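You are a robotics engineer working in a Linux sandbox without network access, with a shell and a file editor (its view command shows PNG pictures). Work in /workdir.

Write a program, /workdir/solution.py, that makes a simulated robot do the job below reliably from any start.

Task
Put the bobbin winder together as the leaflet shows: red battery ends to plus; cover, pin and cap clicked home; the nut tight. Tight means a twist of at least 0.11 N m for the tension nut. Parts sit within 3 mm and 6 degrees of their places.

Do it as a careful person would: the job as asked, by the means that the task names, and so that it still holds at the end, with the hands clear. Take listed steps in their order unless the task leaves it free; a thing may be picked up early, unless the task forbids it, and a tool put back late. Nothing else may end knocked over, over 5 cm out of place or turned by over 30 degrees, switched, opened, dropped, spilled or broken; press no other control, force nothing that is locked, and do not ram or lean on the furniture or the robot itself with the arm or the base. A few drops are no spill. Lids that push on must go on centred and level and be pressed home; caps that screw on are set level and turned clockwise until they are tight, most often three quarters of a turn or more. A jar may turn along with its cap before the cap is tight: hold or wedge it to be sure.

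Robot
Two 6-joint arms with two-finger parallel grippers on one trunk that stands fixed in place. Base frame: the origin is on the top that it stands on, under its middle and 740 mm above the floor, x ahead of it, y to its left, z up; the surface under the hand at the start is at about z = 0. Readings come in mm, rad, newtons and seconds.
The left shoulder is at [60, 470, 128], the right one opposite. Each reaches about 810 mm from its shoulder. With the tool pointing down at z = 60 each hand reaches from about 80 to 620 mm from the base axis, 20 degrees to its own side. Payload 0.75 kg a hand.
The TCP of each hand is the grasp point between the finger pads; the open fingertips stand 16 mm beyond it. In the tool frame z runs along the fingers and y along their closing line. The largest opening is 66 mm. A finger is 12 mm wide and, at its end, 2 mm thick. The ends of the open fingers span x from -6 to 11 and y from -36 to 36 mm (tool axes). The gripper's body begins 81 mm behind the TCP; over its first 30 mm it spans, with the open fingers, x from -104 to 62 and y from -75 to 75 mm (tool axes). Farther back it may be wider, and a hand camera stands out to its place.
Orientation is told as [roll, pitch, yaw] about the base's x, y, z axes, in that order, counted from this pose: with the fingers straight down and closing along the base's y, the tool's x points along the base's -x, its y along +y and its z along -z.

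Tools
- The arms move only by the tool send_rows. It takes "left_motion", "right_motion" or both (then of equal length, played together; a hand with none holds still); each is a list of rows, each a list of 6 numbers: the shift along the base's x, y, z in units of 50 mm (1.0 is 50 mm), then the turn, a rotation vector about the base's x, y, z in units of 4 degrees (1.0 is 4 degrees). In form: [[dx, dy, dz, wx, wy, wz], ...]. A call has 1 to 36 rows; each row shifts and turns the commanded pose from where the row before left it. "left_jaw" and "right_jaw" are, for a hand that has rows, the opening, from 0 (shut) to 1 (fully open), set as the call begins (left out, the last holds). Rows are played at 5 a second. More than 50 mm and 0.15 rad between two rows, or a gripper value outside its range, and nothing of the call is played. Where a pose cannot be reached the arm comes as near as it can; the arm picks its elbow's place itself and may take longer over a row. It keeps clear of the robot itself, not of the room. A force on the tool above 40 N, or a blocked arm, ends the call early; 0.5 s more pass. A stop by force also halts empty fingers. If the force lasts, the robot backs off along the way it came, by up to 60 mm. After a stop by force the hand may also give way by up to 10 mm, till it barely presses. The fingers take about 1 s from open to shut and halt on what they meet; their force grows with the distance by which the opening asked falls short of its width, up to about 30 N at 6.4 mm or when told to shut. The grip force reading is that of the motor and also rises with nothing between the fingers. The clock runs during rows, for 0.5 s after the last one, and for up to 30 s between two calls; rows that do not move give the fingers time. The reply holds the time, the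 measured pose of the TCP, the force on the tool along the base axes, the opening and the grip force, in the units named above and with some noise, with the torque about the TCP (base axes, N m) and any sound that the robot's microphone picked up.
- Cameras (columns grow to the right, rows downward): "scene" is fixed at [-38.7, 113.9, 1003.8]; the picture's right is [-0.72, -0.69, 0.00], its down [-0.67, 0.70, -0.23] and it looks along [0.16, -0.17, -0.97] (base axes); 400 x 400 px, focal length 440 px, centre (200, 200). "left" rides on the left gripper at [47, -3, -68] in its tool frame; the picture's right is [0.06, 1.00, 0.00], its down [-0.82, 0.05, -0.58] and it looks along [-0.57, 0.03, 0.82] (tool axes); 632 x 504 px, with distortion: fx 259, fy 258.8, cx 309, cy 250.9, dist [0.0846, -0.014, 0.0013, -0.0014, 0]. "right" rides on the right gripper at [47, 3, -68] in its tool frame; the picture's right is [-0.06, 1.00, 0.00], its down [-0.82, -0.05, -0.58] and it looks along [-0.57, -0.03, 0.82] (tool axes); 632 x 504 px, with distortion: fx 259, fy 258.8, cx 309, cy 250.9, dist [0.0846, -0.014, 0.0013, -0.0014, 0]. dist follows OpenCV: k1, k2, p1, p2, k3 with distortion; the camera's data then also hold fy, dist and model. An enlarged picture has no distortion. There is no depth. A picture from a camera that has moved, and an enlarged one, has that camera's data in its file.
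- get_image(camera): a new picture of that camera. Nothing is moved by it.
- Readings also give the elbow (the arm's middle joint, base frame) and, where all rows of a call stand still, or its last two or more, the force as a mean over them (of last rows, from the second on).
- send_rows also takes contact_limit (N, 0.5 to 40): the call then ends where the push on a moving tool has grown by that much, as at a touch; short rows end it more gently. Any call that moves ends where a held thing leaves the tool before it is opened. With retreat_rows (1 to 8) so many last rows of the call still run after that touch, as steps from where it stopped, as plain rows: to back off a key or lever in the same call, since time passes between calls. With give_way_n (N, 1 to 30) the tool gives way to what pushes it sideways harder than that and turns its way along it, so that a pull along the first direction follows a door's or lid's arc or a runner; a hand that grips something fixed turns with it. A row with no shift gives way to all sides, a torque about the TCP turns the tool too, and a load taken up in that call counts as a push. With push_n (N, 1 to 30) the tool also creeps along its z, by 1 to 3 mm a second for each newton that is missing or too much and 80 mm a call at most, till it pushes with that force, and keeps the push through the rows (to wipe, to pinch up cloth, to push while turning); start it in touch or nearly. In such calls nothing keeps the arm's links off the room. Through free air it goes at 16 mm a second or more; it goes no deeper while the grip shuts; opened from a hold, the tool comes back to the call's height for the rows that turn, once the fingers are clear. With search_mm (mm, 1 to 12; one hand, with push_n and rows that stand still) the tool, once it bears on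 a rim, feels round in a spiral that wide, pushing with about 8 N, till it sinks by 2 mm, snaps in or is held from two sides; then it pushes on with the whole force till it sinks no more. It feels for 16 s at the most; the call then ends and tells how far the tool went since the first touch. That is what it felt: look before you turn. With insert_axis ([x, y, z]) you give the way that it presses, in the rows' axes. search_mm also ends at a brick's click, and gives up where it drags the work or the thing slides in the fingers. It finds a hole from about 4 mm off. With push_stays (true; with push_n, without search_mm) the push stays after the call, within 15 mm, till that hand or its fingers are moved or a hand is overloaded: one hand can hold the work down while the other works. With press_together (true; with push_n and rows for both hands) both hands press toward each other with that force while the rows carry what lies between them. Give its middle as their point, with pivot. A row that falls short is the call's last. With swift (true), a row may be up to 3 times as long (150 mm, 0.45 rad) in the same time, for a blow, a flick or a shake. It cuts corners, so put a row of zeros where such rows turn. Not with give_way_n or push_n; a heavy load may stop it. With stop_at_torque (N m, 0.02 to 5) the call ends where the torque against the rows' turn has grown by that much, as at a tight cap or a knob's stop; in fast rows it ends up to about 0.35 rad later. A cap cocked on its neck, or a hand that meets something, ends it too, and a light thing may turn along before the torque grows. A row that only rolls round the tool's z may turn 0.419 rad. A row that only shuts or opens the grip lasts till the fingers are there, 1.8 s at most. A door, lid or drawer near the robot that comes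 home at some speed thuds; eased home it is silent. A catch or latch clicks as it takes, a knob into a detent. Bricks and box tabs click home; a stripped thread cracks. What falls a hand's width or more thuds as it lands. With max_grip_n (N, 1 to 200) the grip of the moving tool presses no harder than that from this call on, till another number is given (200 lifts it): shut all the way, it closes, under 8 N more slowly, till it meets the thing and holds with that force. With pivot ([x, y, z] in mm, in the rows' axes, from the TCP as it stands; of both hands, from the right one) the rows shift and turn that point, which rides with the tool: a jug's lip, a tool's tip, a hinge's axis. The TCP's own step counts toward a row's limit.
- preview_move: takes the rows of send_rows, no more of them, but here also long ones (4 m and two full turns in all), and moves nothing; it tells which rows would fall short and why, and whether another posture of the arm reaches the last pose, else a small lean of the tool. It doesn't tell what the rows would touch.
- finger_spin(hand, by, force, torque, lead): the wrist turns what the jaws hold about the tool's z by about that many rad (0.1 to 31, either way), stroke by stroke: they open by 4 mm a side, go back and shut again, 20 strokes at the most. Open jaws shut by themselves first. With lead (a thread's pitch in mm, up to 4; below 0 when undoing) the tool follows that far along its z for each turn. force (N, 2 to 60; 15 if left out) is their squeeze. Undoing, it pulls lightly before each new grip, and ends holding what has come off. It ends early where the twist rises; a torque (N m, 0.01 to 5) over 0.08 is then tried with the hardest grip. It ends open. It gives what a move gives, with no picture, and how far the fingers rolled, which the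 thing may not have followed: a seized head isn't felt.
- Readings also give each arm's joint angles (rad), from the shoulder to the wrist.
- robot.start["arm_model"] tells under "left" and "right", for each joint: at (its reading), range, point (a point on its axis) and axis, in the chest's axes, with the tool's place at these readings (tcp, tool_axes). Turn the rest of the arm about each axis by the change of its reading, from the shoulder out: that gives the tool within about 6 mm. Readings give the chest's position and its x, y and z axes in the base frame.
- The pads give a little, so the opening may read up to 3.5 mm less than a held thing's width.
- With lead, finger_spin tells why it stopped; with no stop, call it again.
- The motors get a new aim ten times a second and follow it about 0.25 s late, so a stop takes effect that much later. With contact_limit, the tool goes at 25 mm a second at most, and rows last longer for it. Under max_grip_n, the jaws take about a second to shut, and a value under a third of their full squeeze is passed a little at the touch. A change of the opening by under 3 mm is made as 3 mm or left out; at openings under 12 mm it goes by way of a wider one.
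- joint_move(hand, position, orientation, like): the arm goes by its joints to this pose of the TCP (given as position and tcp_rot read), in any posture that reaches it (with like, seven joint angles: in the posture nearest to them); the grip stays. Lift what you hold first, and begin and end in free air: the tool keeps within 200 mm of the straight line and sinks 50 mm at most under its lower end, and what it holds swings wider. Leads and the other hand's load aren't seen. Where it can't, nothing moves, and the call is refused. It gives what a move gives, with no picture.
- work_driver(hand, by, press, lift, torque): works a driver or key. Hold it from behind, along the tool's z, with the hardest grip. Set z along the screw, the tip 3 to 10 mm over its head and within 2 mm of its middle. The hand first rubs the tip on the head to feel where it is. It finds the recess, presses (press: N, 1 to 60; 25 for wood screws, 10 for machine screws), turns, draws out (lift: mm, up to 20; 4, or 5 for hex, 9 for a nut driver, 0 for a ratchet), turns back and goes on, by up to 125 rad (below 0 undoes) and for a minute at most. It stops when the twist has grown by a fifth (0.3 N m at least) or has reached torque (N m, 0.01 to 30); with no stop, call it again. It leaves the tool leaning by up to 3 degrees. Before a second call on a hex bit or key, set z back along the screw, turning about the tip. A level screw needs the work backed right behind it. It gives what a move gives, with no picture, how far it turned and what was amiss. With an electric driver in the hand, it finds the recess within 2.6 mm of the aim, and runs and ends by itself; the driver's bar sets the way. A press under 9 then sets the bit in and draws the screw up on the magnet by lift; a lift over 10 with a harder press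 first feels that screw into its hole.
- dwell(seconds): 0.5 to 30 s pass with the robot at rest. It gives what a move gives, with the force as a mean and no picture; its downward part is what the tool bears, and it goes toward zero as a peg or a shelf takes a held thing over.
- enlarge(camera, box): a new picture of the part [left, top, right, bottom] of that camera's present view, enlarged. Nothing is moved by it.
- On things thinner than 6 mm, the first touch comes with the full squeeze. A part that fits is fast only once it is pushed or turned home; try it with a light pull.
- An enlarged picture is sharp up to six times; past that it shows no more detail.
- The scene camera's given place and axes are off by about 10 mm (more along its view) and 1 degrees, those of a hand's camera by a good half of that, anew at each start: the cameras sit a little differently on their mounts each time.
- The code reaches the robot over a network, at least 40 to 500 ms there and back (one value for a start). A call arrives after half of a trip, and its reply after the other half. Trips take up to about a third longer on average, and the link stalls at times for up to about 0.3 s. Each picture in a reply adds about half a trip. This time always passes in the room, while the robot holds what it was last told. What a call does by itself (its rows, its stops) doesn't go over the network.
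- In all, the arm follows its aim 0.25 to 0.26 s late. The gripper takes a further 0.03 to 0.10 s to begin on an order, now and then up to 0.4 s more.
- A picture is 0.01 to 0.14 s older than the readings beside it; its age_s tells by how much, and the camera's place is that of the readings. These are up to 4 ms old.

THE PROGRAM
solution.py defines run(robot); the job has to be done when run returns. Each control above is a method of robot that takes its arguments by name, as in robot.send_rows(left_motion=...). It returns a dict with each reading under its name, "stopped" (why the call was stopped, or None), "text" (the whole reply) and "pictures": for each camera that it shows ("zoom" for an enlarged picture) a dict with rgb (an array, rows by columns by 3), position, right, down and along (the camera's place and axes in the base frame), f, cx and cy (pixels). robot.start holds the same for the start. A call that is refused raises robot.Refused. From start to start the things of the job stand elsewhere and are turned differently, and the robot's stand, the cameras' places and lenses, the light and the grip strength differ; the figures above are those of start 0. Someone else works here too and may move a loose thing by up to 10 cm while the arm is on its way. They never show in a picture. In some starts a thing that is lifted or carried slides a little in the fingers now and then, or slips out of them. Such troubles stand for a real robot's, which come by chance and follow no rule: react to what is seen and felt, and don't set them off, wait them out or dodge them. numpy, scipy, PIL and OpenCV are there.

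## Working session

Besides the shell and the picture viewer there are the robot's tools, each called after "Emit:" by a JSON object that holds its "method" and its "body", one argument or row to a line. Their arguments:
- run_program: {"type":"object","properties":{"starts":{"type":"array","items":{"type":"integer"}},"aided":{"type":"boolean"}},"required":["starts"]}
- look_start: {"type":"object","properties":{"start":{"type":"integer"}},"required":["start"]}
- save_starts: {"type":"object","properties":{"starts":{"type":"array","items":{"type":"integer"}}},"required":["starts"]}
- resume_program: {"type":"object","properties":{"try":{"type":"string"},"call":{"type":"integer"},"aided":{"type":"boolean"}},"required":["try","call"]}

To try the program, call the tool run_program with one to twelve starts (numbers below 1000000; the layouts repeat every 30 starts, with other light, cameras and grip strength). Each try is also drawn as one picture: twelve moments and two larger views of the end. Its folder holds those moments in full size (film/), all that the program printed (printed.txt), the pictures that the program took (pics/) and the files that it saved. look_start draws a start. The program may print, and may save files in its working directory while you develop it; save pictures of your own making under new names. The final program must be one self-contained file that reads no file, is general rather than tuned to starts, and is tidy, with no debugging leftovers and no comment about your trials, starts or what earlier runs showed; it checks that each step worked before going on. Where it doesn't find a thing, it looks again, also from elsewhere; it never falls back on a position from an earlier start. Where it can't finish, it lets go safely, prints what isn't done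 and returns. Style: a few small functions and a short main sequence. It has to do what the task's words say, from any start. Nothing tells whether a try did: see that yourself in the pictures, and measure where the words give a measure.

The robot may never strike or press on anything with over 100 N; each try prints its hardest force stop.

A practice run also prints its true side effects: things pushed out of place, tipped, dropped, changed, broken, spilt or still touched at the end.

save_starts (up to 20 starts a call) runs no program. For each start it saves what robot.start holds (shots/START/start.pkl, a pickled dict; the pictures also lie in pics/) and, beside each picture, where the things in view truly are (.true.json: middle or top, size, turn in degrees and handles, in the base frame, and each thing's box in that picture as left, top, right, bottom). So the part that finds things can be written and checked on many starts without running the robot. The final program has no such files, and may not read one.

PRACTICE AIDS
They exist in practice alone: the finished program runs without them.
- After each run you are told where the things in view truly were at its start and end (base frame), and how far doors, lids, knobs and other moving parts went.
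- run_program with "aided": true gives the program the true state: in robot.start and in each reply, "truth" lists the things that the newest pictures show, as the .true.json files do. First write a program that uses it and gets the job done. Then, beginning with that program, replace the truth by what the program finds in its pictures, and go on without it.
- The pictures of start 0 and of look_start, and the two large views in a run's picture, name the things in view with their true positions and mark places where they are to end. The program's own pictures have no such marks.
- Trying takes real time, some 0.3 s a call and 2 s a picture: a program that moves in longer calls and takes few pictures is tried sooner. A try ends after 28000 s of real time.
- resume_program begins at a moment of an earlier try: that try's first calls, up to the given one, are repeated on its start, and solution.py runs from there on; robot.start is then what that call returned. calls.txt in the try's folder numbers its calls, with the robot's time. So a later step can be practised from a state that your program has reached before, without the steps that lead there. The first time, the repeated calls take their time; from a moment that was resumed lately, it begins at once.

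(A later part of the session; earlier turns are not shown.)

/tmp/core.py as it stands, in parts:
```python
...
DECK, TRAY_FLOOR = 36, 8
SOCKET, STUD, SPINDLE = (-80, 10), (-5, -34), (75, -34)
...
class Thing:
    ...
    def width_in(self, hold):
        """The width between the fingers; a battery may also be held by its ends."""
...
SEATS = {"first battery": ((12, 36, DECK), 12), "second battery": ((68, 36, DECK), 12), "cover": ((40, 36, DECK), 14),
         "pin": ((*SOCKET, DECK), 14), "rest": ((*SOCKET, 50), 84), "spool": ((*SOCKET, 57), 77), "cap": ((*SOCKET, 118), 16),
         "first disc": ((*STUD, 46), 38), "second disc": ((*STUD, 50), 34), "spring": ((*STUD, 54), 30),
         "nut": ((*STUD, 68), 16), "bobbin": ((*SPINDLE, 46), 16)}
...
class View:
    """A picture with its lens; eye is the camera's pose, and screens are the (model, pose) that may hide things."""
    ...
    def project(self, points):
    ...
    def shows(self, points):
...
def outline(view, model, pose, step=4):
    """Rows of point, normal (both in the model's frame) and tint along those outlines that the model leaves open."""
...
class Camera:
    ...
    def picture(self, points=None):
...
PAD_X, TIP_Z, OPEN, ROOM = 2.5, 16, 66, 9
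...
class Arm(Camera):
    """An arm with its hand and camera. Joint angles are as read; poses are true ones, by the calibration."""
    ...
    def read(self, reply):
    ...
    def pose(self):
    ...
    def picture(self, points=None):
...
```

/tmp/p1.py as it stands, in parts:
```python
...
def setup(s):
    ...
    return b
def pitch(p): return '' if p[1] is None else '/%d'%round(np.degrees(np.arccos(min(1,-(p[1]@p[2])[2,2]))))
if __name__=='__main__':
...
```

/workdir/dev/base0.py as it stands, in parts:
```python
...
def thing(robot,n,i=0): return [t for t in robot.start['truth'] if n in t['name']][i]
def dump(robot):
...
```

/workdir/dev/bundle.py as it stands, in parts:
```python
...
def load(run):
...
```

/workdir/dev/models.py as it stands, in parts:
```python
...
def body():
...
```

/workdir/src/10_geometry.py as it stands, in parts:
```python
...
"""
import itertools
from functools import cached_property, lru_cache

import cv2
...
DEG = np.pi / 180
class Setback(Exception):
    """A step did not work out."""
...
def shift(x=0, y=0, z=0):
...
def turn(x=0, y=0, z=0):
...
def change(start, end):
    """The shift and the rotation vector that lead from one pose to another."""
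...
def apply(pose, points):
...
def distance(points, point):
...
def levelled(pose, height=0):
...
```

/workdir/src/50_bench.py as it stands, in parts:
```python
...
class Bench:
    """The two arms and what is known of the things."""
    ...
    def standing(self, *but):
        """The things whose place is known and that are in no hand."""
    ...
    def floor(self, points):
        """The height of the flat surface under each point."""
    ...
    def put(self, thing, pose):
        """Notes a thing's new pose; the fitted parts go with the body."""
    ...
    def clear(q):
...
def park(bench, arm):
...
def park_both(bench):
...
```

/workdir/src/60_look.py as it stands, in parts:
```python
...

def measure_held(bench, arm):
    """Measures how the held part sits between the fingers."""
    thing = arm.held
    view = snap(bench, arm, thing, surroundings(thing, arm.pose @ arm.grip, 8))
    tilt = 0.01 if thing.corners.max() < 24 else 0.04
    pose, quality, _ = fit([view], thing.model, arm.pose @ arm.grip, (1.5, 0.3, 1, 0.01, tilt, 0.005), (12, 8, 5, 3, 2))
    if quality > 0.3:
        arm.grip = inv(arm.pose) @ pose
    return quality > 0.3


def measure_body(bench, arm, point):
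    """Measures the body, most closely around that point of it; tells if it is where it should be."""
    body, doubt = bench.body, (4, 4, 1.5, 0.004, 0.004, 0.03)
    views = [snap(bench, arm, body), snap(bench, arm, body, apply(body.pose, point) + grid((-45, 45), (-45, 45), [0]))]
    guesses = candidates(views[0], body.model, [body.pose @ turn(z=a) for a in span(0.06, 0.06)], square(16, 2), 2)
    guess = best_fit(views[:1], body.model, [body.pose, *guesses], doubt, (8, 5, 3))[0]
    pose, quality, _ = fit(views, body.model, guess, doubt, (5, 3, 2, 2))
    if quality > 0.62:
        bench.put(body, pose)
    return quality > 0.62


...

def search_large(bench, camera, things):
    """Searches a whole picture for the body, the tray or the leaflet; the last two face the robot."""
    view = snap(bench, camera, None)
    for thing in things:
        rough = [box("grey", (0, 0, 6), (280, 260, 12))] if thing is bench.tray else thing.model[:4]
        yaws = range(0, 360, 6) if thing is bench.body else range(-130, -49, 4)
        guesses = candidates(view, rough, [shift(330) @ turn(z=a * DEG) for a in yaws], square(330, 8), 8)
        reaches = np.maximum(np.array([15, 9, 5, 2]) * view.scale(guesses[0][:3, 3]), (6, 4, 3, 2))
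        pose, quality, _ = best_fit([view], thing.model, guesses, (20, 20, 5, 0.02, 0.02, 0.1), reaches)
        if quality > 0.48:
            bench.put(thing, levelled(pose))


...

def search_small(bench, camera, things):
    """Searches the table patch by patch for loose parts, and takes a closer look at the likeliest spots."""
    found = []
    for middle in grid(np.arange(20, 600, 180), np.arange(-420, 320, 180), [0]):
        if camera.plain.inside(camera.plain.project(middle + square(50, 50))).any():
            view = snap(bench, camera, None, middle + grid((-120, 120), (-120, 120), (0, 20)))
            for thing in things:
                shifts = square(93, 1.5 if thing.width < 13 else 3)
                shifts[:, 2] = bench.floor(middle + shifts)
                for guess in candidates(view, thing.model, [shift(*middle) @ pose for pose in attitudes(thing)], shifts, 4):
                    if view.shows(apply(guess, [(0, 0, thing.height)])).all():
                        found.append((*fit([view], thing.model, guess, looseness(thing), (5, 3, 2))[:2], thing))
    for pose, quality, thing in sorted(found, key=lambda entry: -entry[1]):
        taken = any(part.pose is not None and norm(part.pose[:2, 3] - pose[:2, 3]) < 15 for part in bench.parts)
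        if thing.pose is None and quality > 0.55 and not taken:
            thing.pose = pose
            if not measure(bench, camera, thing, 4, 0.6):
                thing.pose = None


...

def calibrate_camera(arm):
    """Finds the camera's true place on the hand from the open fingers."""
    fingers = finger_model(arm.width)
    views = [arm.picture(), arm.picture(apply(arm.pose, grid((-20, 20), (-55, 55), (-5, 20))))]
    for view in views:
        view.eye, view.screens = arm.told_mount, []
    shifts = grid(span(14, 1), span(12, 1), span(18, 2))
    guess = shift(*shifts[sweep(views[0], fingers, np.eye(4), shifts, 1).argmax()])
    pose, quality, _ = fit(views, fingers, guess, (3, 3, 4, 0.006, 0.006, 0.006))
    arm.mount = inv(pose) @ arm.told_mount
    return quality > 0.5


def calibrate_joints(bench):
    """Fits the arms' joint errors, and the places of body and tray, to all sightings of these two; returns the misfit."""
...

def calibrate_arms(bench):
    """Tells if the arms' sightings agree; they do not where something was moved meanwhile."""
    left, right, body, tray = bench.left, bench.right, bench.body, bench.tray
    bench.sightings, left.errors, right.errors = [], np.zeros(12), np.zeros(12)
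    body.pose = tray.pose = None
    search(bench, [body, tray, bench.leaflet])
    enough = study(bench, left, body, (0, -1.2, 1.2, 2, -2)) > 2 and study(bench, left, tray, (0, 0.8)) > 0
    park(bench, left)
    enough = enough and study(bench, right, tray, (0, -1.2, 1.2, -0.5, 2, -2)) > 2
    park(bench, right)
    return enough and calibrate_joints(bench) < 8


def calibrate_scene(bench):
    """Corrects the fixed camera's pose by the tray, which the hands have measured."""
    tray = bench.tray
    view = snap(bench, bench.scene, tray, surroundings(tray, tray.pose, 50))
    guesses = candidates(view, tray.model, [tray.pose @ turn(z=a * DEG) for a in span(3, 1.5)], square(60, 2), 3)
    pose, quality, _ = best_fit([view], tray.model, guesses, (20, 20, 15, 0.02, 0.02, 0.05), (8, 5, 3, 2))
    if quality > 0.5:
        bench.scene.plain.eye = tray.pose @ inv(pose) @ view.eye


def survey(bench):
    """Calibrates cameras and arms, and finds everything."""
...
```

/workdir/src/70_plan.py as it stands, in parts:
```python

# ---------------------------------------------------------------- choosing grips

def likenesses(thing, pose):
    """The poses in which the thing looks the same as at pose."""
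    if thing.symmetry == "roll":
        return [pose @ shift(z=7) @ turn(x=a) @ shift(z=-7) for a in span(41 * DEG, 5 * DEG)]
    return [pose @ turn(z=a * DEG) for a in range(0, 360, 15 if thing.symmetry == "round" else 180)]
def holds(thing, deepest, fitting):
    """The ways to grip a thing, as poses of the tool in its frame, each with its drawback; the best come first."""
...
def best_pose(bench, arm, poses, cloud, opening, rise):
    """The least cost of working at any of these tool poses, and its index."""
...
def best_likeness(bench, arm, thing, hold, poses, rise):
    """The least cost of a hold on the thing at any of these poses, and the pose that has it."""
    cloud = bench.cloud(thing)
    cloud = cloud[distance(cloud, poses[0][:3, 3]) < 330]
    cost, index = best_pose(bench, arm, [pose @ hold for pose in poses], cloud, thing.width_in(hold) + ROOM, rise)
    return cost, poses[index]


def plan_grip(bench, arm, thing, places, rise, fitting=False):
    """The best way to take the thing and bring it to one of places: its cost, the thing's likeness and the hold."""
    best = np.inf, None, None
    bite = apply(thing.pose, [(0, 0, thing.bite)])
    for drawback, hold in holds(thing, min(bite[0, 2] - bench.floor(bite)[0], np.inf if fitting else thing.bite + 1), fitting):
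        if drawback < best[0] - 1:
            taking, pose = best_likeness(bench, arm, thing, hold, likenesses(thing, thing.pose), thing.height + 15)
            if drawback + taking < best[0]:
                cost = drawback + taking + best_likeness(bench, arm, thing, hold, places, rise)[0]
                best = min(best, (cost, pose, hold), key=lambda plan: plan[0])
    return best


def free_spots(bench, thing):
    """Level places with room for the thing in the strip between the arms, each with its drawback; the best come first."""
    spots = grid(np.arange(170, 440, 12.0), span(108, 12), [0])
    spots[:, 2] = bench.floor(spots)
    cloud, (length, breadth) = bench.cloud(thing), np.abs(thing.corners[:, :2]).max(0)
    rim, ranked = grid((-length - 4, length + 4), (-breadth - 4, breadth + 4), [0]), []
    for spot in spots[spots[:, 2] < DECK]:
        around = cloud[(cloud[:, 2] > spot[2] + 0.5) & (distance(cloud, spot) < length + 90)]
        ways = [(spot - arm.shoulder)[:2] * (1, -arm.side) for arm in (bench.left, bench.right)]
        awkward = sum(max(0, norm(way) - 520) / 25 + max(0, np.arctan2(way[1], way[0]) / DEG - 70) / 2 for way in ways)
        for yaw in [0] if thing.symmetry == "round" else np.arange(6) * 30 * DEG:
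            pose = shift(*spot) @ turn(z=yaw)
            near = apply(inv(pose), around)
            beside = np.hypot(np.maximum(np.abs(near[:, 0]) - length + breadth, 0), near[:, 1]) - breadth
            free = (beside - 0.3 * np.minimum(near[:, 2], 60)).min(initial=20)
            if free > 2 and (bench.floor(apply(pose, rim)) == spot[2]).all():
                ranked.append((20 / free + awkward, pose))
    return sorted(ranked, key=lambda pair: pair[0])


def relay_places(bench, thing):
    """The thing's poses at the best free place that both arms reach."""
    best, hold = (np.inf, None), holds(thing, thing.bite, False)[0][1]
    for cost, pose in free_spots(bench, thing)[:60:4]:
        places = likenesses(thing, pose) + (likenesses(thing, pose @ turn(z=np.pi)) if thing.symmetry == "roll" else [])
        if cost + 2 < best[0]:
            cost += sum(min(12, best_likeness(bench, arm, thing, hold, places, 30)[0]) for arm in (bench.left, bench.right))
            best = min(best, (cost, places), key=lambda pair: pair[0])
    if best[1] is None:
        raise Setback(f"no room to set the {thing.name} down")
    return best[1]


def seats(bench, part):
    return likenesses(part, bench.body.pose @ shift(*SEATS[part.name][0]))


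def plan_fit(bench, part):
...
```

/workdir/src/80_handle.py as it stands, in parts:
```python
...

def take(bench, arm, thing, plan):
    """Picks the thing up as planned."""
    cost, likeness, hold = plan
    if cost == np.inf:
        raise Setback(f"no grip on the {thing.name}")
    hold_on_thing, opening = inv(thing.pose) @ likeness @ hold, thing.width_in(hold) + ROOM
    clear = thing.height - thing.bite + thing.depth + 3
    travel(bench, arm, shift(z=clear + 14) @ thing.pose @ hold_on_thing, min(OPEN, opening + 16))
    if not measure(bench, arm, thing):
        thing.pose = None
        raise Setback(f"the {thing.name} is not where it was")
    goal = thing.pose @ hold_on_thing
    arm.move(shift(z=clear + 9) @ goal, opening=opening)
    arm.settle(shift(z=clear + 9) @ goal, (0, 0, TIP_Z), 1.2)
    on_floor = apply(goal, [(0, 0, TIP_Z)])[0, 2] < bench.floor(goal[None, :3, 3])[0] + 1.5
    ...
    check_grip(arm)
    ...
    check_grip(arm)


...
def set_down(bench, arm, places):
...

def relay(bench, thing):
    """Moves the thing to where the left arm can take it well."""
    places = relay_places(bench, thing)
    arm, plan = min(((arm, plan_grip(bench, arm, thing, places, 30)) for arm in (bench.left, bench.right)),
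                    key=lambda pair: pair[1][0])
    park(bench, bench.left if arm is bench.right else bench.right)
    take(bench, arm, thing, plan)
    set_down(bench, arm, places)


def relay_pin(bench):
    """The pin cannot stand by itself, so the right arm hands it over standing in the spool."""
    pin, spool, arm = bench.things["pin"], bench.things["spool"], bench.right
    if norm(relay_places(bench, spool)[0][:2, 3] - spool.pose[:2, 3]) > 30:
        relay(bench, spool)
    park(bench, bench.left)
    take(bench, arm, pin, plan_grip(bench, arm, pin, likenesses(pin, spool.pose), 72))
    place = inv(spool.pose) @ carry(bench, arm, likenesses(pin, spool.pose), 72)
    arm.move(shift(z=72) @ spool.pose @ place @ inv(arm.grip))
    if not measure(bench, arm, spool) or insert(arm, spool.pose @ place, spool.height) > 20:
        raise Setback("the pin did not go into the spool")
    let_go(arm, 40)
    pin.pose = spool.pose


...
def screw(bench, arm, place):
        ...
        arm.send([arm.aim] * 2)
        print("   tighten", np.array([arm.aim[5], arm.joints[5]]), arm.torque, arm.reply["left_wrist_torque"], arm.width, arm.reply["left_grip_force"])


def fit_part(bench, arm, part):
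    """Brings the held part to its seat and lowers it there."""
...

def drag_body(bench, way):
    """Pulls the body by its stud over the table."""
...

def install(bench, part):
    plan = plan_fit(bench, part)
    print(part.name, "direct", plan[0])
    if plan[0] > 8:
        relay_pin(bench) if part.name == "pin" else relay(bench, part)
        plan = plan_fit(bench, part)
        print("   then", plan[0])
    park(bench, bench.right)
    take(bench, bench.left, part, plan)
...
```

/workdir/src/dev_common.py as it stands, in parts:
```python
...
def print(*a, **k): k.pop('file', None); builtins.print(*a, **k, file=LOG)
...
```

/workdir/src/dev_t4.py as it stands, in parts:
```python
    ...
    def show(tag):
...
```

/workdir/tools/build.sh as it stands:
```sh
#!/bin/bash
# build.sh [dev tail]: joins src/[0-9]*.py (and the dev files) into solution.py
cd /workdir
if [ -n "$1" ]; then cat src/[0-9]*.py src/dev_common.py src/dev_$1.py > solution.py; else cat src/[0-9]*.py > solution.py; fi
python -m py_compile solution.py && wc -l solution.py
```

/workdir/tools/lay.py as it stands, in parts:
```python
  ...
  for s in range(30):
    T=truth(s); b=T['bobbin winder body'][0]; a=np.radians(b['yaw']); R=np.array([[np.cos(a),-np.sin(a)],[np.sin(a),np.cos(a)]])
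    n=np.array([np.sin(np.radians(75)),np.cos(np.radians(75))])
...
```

```bash
cd /workdir; python - <<'E'
def sub(f,a,b,n=1):
    s=open(f).read(); assert a in s,(f,a); open(f,'w').write(s.replace(a,b,n))
f='src/70_plan.py'
s=open(f).read()
i=s.index('def plan_grip'); j=s.index('def free_spots')
s=s[:i]+'''def swivels(thing, hold):
    """How the closing fingers may have to turn the thing into a hold, with the drawback and the opening this needs."""
    yield 0, np.eye(4), thing.width_in(hold) + ROOM
    pivot = shift(apply(hold, (PAD_X, 0, TIP_Z))[0], 0, thing.bite)
    for yaw, roll in itertools.product((0, 15, -15, 30, -30), (0, 8, -8)) if thing.symmetry == "half" else ():
        if yaw or roll:
            swivel = pivot @ turn(z=yaw * DEG) @ turn(x=roll * DEG) @ inv(pivot)
            yield 4 + abs(yaw) / 5 + abs(roll) / 4, swivel, thing.width + ROOM + 2 + 0.6 * abs(yaw)


def plan_grip(bench, arm, thing, places, rise, fitting=False):
    """The best way to take the thing and bring it to one of places."""
    best, cloud = Plan(np.inf, arm, None, None, None, places), bench.cloud(thing)
    cloud, bite = cloud[distance(cloud, thing.pose[:3, 3]) < 330], apply(thing.pose, [(0, 0, thing.bite)])
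    looks = likenesses(thing, thing.pose)
    for drawback, hold in holds(thing, min(bite[0, 2] - bench.floor(bite)[0], np.inf if fitting else thing.bite + 1), fitting):
        for extra, swivel, opening in swivels(thing, hold):
            if drawback + extra < best.cost - 1 and not (fitting and extra):
                poses = [look @ swivel @ hold for look in looks]
                cost, index = best_pose(bench, arm, poses, cloud, opening, thing.height + 15)
                cost += drawback + extra
                if cost < best.cost and (cost := cost + best_likeness(bench, arm, thing, hold, places, rise)[0]) < best.cost:
                    best = Plan(cost, arm, inv(thing.pose) @ poses[index], opening, hold, places)
    return best


'''+s[j:]
i=s.index('def relay_places'); j=s.index('def seats')
s=s[:i]+'''def poses_at(thing, spot):
    return likenesses(thing, spot) + (likenesses(thing, spot @ turn(z=np.pi)) if thing.symmetry == "roll" else [])


def plan_relay(bench, thing):
    """The best way for either arm to move the thing to a spot where the left one can take it well."""
    plans, hold = [], holds(thing, thing.bite, False)[0][1]
    arms = [arm for arm in (bench.left, bench.right) if plan_grip(bench, arm, thing, None, 0).cost < np.inf]
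    for cost, spot in free_spots(bench, thing)[:150:3] if arms else ():
        places = poses_at(thing, spot)
        cost += 2 * best_likeness(bench, bench.left, thing, hold, places, 30)[0]
        for plan in [plan_grip(bench, arm, thing, places, 30) for arm in arms if cost < np.inf]:
            plans += [plan._replace(cost=cost + plan.cost)] if plan.cost < np.inf else []
        if len(plans) > 5:
            break
    return min(plans, key=lambda plan: plan.cost, default=None)


'''+s[j:]
s=s.replace('''    """The least cost of a hold on the thing at any of these poses, and the pose that has it."""
''','''    """The least cost of a hold on the thing at any of these poses, and the pose that has it."""
    if not poses:
        return 0, None
''')
s=s.replace('''# ---------------------------------------------------------------- choosing grips
''','''# ---------------------------------------------------------------- choosing grips

# approach and hold are the tool's poses in the thing's frame before and after the fingers close.
Plan = namedtuple("Plan", "cost arm approach opening hold places")

''')
open(f,'w').write(s)
sub('src/10_geometry.py','import itertools\n','import itertools\nfrom collections import namedtuple\n')
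f='src/80_handle.py'
s=open(f).read()
i=s.index('def take('); j=s.index('    clear = thing.height')
s=s[:i]+'''def take(bench, thing, plan):
    """Picks the thing up as planned."""
    cost, arm, approach, opening, hold, _ = plan
    if cost == np.inf:
        raise Setback(f"no grip on the {thing.name}")
    park(bench, bench.left if arm is bench.right else bench.right)
'''+s[j:]
s=s.replace('hold_on_thing','approach')
i=s.index('def relay('); j=s.index('    place = inv(spool.pose) @ carry')
s=s[:i]+'''def relay(bench, thing):
    """Moves the thing to where the left arm can take it well, after any part that is in the way."""
    loose = [part for part in bench.standing(thing) if part in bench.parts and part.seat is None and part.name != "pin"]
    neighbours = sorted(loose, key=lambda part: distance(apply(part.pose, part.cloud), thing.pose[:3, 3]).min())[:3]
    while not (plan := plan_relay(bench, thing)):
        if not neighbours:
            raise Setback(f"no way to move the {thing.name}")
        other = neighbours.pop(0)
        pose, other.pose = other.pose, None
        helps, other.pose = plan_relay(bench, thing), pose
        if helps and (plan := plan_relay(bench, other)):
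            take(bench, other, plan)
            set_down(bench, plan.arm, plan.places)
    take(bench, thing, plan)
    set_down(bench, plan.arm, plan.places)


def relay_pin(bench):
    """The pin cannot stand by itself, so the right arm hands it over standing in the spool."""
    pin, spool, arm = bench.things["pin"], bench.things["spool"], bench.right
    if max(plan_fit(bench, spool).cost, plan_grip(bench, arm, pin, likenesses(pin, spool.pose), 72).cost) > 6:
        relay(bench, spool)
    take(bench, pin, plan_grip(bench, arm, pin, likenesses(pin, spool.pose), 72))
'''+s[j:]
i=s.index('def install(')
s=s[:i]+'''def install(bench, part):
    plan = plan_fit(bench, part)
    if plan.cost > 8:
        relay_pin(bench) if part.name == "pin" else relay(bench, part)
        plan = plan_fit(bench, part)
    take(bench, part, plan)
    fit_part(bench, bench.left, part)
'''
open(f,'w').write(s)
s=open('/tmp/p1.py').read()
i=s.index('def pitch')
s=s[:i]+'''def pitch(p,th): return '' if p is None or p.approach is None else '/%d'%round(np.degrees(np.arccos(min(1,-(th.pose@p.approach)[2,2]))))
if __name__=='__main__':
  for s in map(int,sys.argv[1:]):
    b=setup(s); o=f'{s}:'; t0=time.time()
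    for part in b.parts:
        p=plan_fit(b,part); o+=f" {part.name.replace('first ','1').replace('second ','2')[:4]} "
        if p[0]>8:
            th=b.things['spool'] if part.name=='pin' else part
            r=plan_relay(b,th)
            if r is None: o+='NONE'; part.pose=None; continue
            o+=f"{r.arm.name[0].upper()}{r.cost:.0f}{pitch(r,th)}>"; th.pose=levelled(r.places[0]@np.eye(4),r.places[8 if th.symmetry=='roll' else 0][2,3]) if th.symmetry!='roll' else r.places[8]
            if part.name=='pin':
                r=plan_grip(b,b.right,part,likenesses(part,th.pose),72); o+=f"{r[0]:.0f}{pitch(r,part)}>"; part.pose=th.pose
            p=plan_fit(b,part)
        o+=f"{p[0]:.0f}{pitch(p,part)}"
        part.seat=shift(*SEATS[part.name][0]); b.put(b.body,b.body.pose)
    print(o.replace('/0',''),f'[{time.time()-t0:.0f}s]',flush=True)
'''
open('/tmp/p1.py','w').write(s)
E
(python /tmp/p1.py 6 21 22 0 13 > /tmp/a.txt 2>&1 & sleep 1; python /tmp/p1.py 26 14 2 17 1 > /tmp/b.txt 2>&1; wait); cat /tmp/a.txt /tmp/b.txt
```

```text
6: 1bat 5/10 2bat 7/20 cove R14/10>2 pin R6>1>3/10 rest R12/20>1 spoo 1 cap R6>2 1dis 7/20 2dis R6>1 spri R6>2 nut R6>2 bobb R7>1 [29s]
21: 1bat R5>2 2bat NONE cove R14/8>4 pin R4>1>1 rest 6/20 spoo 1 cap 4/10 1dis 3 2dis 5/10 spri R4>2 nut R4>1 bobb R5>1 [20s]
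22: 1bat 2 2bat R7/5>3/5 cove R26/31>2 pin R5>1>1 rest 6/20 spoo 1 cap 2 1dis 3 2dis 5/10 spri 8/20 nut R4>1 bobb R5>1 [16s]
0: 1bat R7/5>2 2bat R8/20>3 cove R11>3 pin R5>1>1 rest 5/20 spoo 1 cap R8/10>2 1dis 3 2dis 4 spri R5>2 nut R5>1 bobb R6>1 [30s]
13: 1bat 2 2bat R5/5>4/11 cove R5>2 pin R13/45>1>1 rest 6/20 spoo 1 cap 2 1dis 3 2dis 6/10 spri 7/20 nut R4>1 bobb R4>3/10 [16s]
26: 1bat 2 2bat 2 cove NONE pin L6>5/20>1 rest 7/30 spoo 1 cap 2 1dis 4 2dis 7/20 spri R8>2 nut R9/10>1 bobb R9>2 [18s]
14: 1bat R5/5>3 2bat R6/20>3 cove R5>inf pin R18/60>1>5/20 rest 5/20 spoo 5/20 cap R5>6/20 1dis 3 2dis 4 spri 7/20 nut R4>1 bobb R5>1 [15s]
2: 1bat 2 2bat R10>4 cove R16/20>3 pin R9/10>3/10>1 rest 6/20 spoo 1 cap R10/10>2 1dis 3 2dis 6/10 spri R8>3 nut R7>2 bobb R8>2 [36s]
17: 1bat 2 2bat 5/10 cove R9>2 pin R8/10>3/10>1 rest 7/20 spoo 1 cap R6>2 1dis 3 2dis 6/10 spri R6>2 nut R6>2 bobb R7>1 [22s]
1: 1bat 7/20 2bat R4>2 cove R4>2 pin R12/45>1>1 rest R7>2 spoo 1 cap 6/20 1dis 7/20 2dis R3>1 spri R4>2 nut R3>1 bobb R4>1 [19s]
```

```bash
cd /workdir; cat > src/dev_common.py <<'E'


# ================================================================ dev only
import pickle, time, sys, traceback, collections, builtins
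np.set_printoptions(precision=2, suppress=True, linewidth=200)
SHOT = [0]; NOW = [0]; CALLS = [0]
LOG = open('log.txt', 'w', buffering=1)
def print(*a, **k): k.pop('file', None); builtins.print(*a, **k, file=LOG)
say = builtins.print
def pack(v): return dict(png=cv2.imencode('.png', v.raw)[1], focal=v.focal, centre=v.centre, dist=v.distortion, eye=v.eye, joints=getattr(v, 'joints', None), screens=[([(p.colour, p.corners) for p in m], pose) for m, pose in v.screens])
def overlay(view, items, label=''):
    im = np.ascontiguousarray(view.raw[..., ::-1]).copy()
    im = (255 * (im / 255.) ** .8).astype(np.uint8)
    for model, pose, col in items:
        rows = outline(view, model, pose, 5)
        P = apply(pose, rows[:, :3]); ok = view.shows(P)
        for u in view.project(P[ok]): cv2.circle(im, tuple(np.round(u * 8).astype(int)), 5, col, -1, cv2.LINE_AA, 3)
    cv2.putText(im, label, (5, 18), 0, .55, (0, 255, 255), 1, cv2.LINE_AA)
    return im
_vi = View.__init__
def vi(self, picture): _vi(self, picture); self.raw = np.asarray(picture['rgb'])
View.__init__ = vi
FITS = []
_fit = fit
def fit(views, model, guess, doubt, *a, **k):
    r = _fit(views, model, guess, doubt, *a, **k); FITS.append((views, model, guess, r)); return r
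def traced(name):
    f = globals()[name]
    def g(*a, **k):
        before = [x.pose for x in a if isinstance(x, Thing)]; FITS.clear(); t = time.process_time()
        cam = [x for x in a if isinstance(x, Camera)]; cam = cam[0] if cam else a[0].scene; held = cam.held; r = f(*a, **k)
        if FITS:
            views, model, guess, (pose, q, H) = FITS[-1] if name in ('sight', 'measure_body') else max(FITS, key=lambda x: x[3][1])
            th = [x for x in a if isinstance(x, Thing)]
            th = th[0].name if th else held.name if name == 'measure_held' else ''
            if name == 'measure': guess = before[0]
            SHOT[0] += 1; d = change(np.eye(4), inv(guess) @ pose); d[3:] /= DEG
            print(f'  [{SHOT[0]:03d}] {name} {cam.name[0]} {th} q={q:.2f} at {pose[:3, 3].round(1)} tilt {np.degrees(np.arccos(min(1, pose[2, 2]))):.1f} d={d.round(1)}')
            pickle.dump(dict(kind=name, thing=th, arm=cam.name, views=[pack(v) for v in views], guess=guess, pose=pose, q=q, tool=getattr(cam, 'pose', None), before=before, marks=[(t.name, t.pose) for t in a[0].things.values()] if isinstance(a[0], Bench) else None), open(f'f{SHOT[0]:03d}.pkl', 'wb'))
            cv2.imwrite(f'f{SHOT[0]:03d}.jpg', overlay(views[-1], [(model, pose, (255, 0, 255))], f'{SHOT[0]} {name} {th} {q:.2f}'))
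        return r
    globals()[name] = g
for n in ('calibrate_camera', 'calibrate_scene', 'sight', 'measure', 'measure_held', 'measure_body'): traced(n)
_snap = snap; TILE = [0]
def snap(bench, camera, thing, around=None):
    v = _snap(bench, camera, thing, around)
    if thing is None:
        TILE[0] += 1; pickle.dump(dict(view=pack(v), around=around, cam=camera.name, marks=[(t.name, t.pose) for t in bench.things.values()]), open(f't{TILE[0]:03d}.pkl', 'wb'))
    return v
def noted(name, show=lambda a, r: ''):
    f = globals()[name]
    def g(*a, **k):
        r = f(*a, **k); print(f'{name}', *[x.name for x in a if isinstance(x, (Thing, Camera))], show(a, r), f't={NOW[0]:.0f} cpu={time.process_time():.0f} call={CALLS[0]}'); return r
    globals()[name] = g
def where(ths): return [(t.name, None if t.pose is None else t.pose[:3, 3].round().tolist()) for t in ths]
noted('search_large', lambda a, r: where(a[2])); noted('search_small', lambda a, r: where(a[2])); noted('calibrate_arms', lambda a, r: (r, round(calibrate_joints(a[0]), 1) if a[0].sightings else 0))
noted('insert', lambda a, r: round(r, 1)); noted('set_down')
_take = take
def take(bench, thing, plan):
    if plan.approach is not None: print('take', plan.arm.name, thing.name, round(plan.cost, 1), 'lean', round(np.degrees(np.arccos(min(1, -(thing.pose @ plan.approach)[2, 2])))), f't={NOW[0]:.0f} cpu={time.process_time():.0f}')
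    return _take(bench, thing, plan)
_read = Arm.read
def read(self, reply):
    _read(self, reply); NOW[0] = reply['time_s']
    extra = [l for l in reply.get('text', '').split('\n') if not l.startswith(('left', 'right', 'chest', 'time_s', 'stops so far')) or 'short' in l]
    if extra and reply is not self.robot.start: print('    !', self.name[0], round(reply['time_s']), CALLS[0], extra)
Arm.read = read
NAMES = {'body': 'winder body', 'tray': 'tray', 'leaflet': 'leaflet', 'cover': 'cover', 'spool': 'thread', 'cap': 'cap', 'spring': 'spring', 'nut': 'nut', 'rest': 'rest', 'pin': 'pin', 'bobbin': 'large bobbin'}
def truth_of(robot, name, k=0):
    t = [t for t in robot.start.get('truth', []) if name in t['name']]
    return t[k] if len(t) > k else None
def compare(bench, robot):
    o = []
    for n, tn in NAMES.items():
        t, th = truth_of(robot, tn), bench.things[n]
        if th.pose is None: o.append(f'{n} LOST')
        elif t:
            d = apply(th.pose, (0, 0, th.height / 2)) - t['centre']
            if norm(d) > 6: o.append(f'{n} {d.round()}')
    return o
def state(bench):
    return dict(things={n: (t.pose, t.seat) for n, t in bench.things.items()}, eye=bench.scene.plain.eye, extra={k: v for k, v in vars(bench).items() if isinstance(v, (np.ndarray, int, float))},
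                arms=[(a.errors, a.mount, a.told_mount, a.aim, a.joints, a.held and a.held.name, a.grip) for a in (bench.left, bench.right)])
def checkpoint(bench): pickle.dump(state(bench), open(f's{CALLS[0]:04d}.pkl', 'wb'))
def restore(bench, path):
    s = pickle.load(open(path, 'rb')); bench.scene.plain.eye = s['eye']; vars(bench).update(s['extra'])
    for n, (p, seat) in s['things'].items(): bench.things[n].pose, bench.things[n].seat = p, seat
    for a, v in zip((bench.left, bench.right), s['arms']):
        a.errors, a.mount, a.told_mount, a.aim, a.joints, h, a.grip = v; a.held = h and bench.things[h]
def saving(name):
    f = globals()[name]
    def g(bench, *a, **k): checkpoint(bench); print(f'-- {name}', *[x.name for x in a if isinstance(x, Thing)], 'call', CALLS[0], f't={NOW[0]:.0f}'); return f(bench, *a, **k)
    globals()[name] = g
for n in ('install', 'fit_part', 'screw', 'drag_body'): saving(n)
_lower = Arm.lower
def lower(self, goal, point, *a, **k):
    log = []; mv = self.send
    def m(*b, **c): mv(*b, **c); log.append(np.r_[change(goal @ shift(*point), self.pose @ shift(*point))[:3], self.load])
    self.send = m
    try: r = _lower(self, goal, point, *a, **k)
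    finally:
        del self.send
        print('    lower', self.name[0], ' '.join(f'({l[0]:.1f},{l[1]:.1f},{l[2]:.1f}|{l[3]:.0f})' for l in log))
    return r
Arm.lower = lower
_cg = check_grip
def check_grip(arm):
    if getattr(arm, 'lastw', None) != arm.width: print('    width', arm.width, arm.held.width, arm.reply[arm.name + '_grip_force'])
    arm.lastw = arm.width; _cg(arm)
SPENT = collections.Counter(); COUNT = collections.Counter()
class Timed:
    def __init__(self, robot): self._r = robot; self.t0 = time.time()
    def __getattr__(self, n):
        f = getattr(self._r, n)
        if n in ('start', 'Refused'): return f
        def g(**k):
            t = time.time(); CALLS[0] += 1
            try: return f(**k)
            finally: SPENT[n] += time.time() - t; COUNT[n] += 1
        return g
    def report(self): print('  real', round(time.time() - self.t0), 'cpu', round(time.process_time()), 'sim', NOW[0], {k: (COUNT[k], round(v)) for k, v in SPENT.items()})
E
cat > src/dev_t2.py <<'E'


def run(robot):
    robot = Timed(robot); bench = Bench(robot); names = list(SEATS)
    key = tuple(int(x) for x in truth_of(robot, 'winder body')['centre'][:2])
    try:
        try: survey(bench)
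        finally: say(compare(bench, robot)); robot.report()
        if key == (145, 189): drag_body(bench, np.array([75., 20, 0])); measure_body(bench, bench.left, (*STUD, DECK))
        for name in {(267, 165): names[3:7], (227, 104): names[3:7], (305, 211): names[7:], (253, 167): names[7:], (145, 189): names[:3], (186, 194): names[:3]}.get(key, []):
            install(bench, bench.things[name]); robot.report()
        park_both(bench)
    except Exception as e:
        print(traceback.format_exc()); say('failed', repr(e))
E
tools/build.sh t2; head -c 600 runs/024_start10/calls.txt
```

```text
1458 solution.py
1 3.4 s send_rows
2 4.2 s joint_move
3 5.1 s send_rows
4 5.2 s get_image
5 5.3 s enlarge
6 9.8 s send_rows
7 10.7 s joint_move
8 11.6 s send_rows
9 11.7 s get_image
10 11.8 s enlarge
11 15.3 s send_rows
12 16.1 s joint_move
13 16.2 s get_image
14 19.8 s send_rows
15 20.6 s joint_move
16 20.7 s get_image
17 26.1 s send_rows
18 26.9 s joint_move
19 27.0 s get_image
20 31.1 s send_rows
21 31.9 s joint_move
22 32.0 s get_image
23 37.6 s send_rows
24 38.4 s joint_move
25 38.5 s get_image
26 46.5 s send_rows
27 47.2 s joint_move
28 47.3 s get_image
29 52.3 s send_rows
30 53.0 s joint_move
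31 53.1 s 
```

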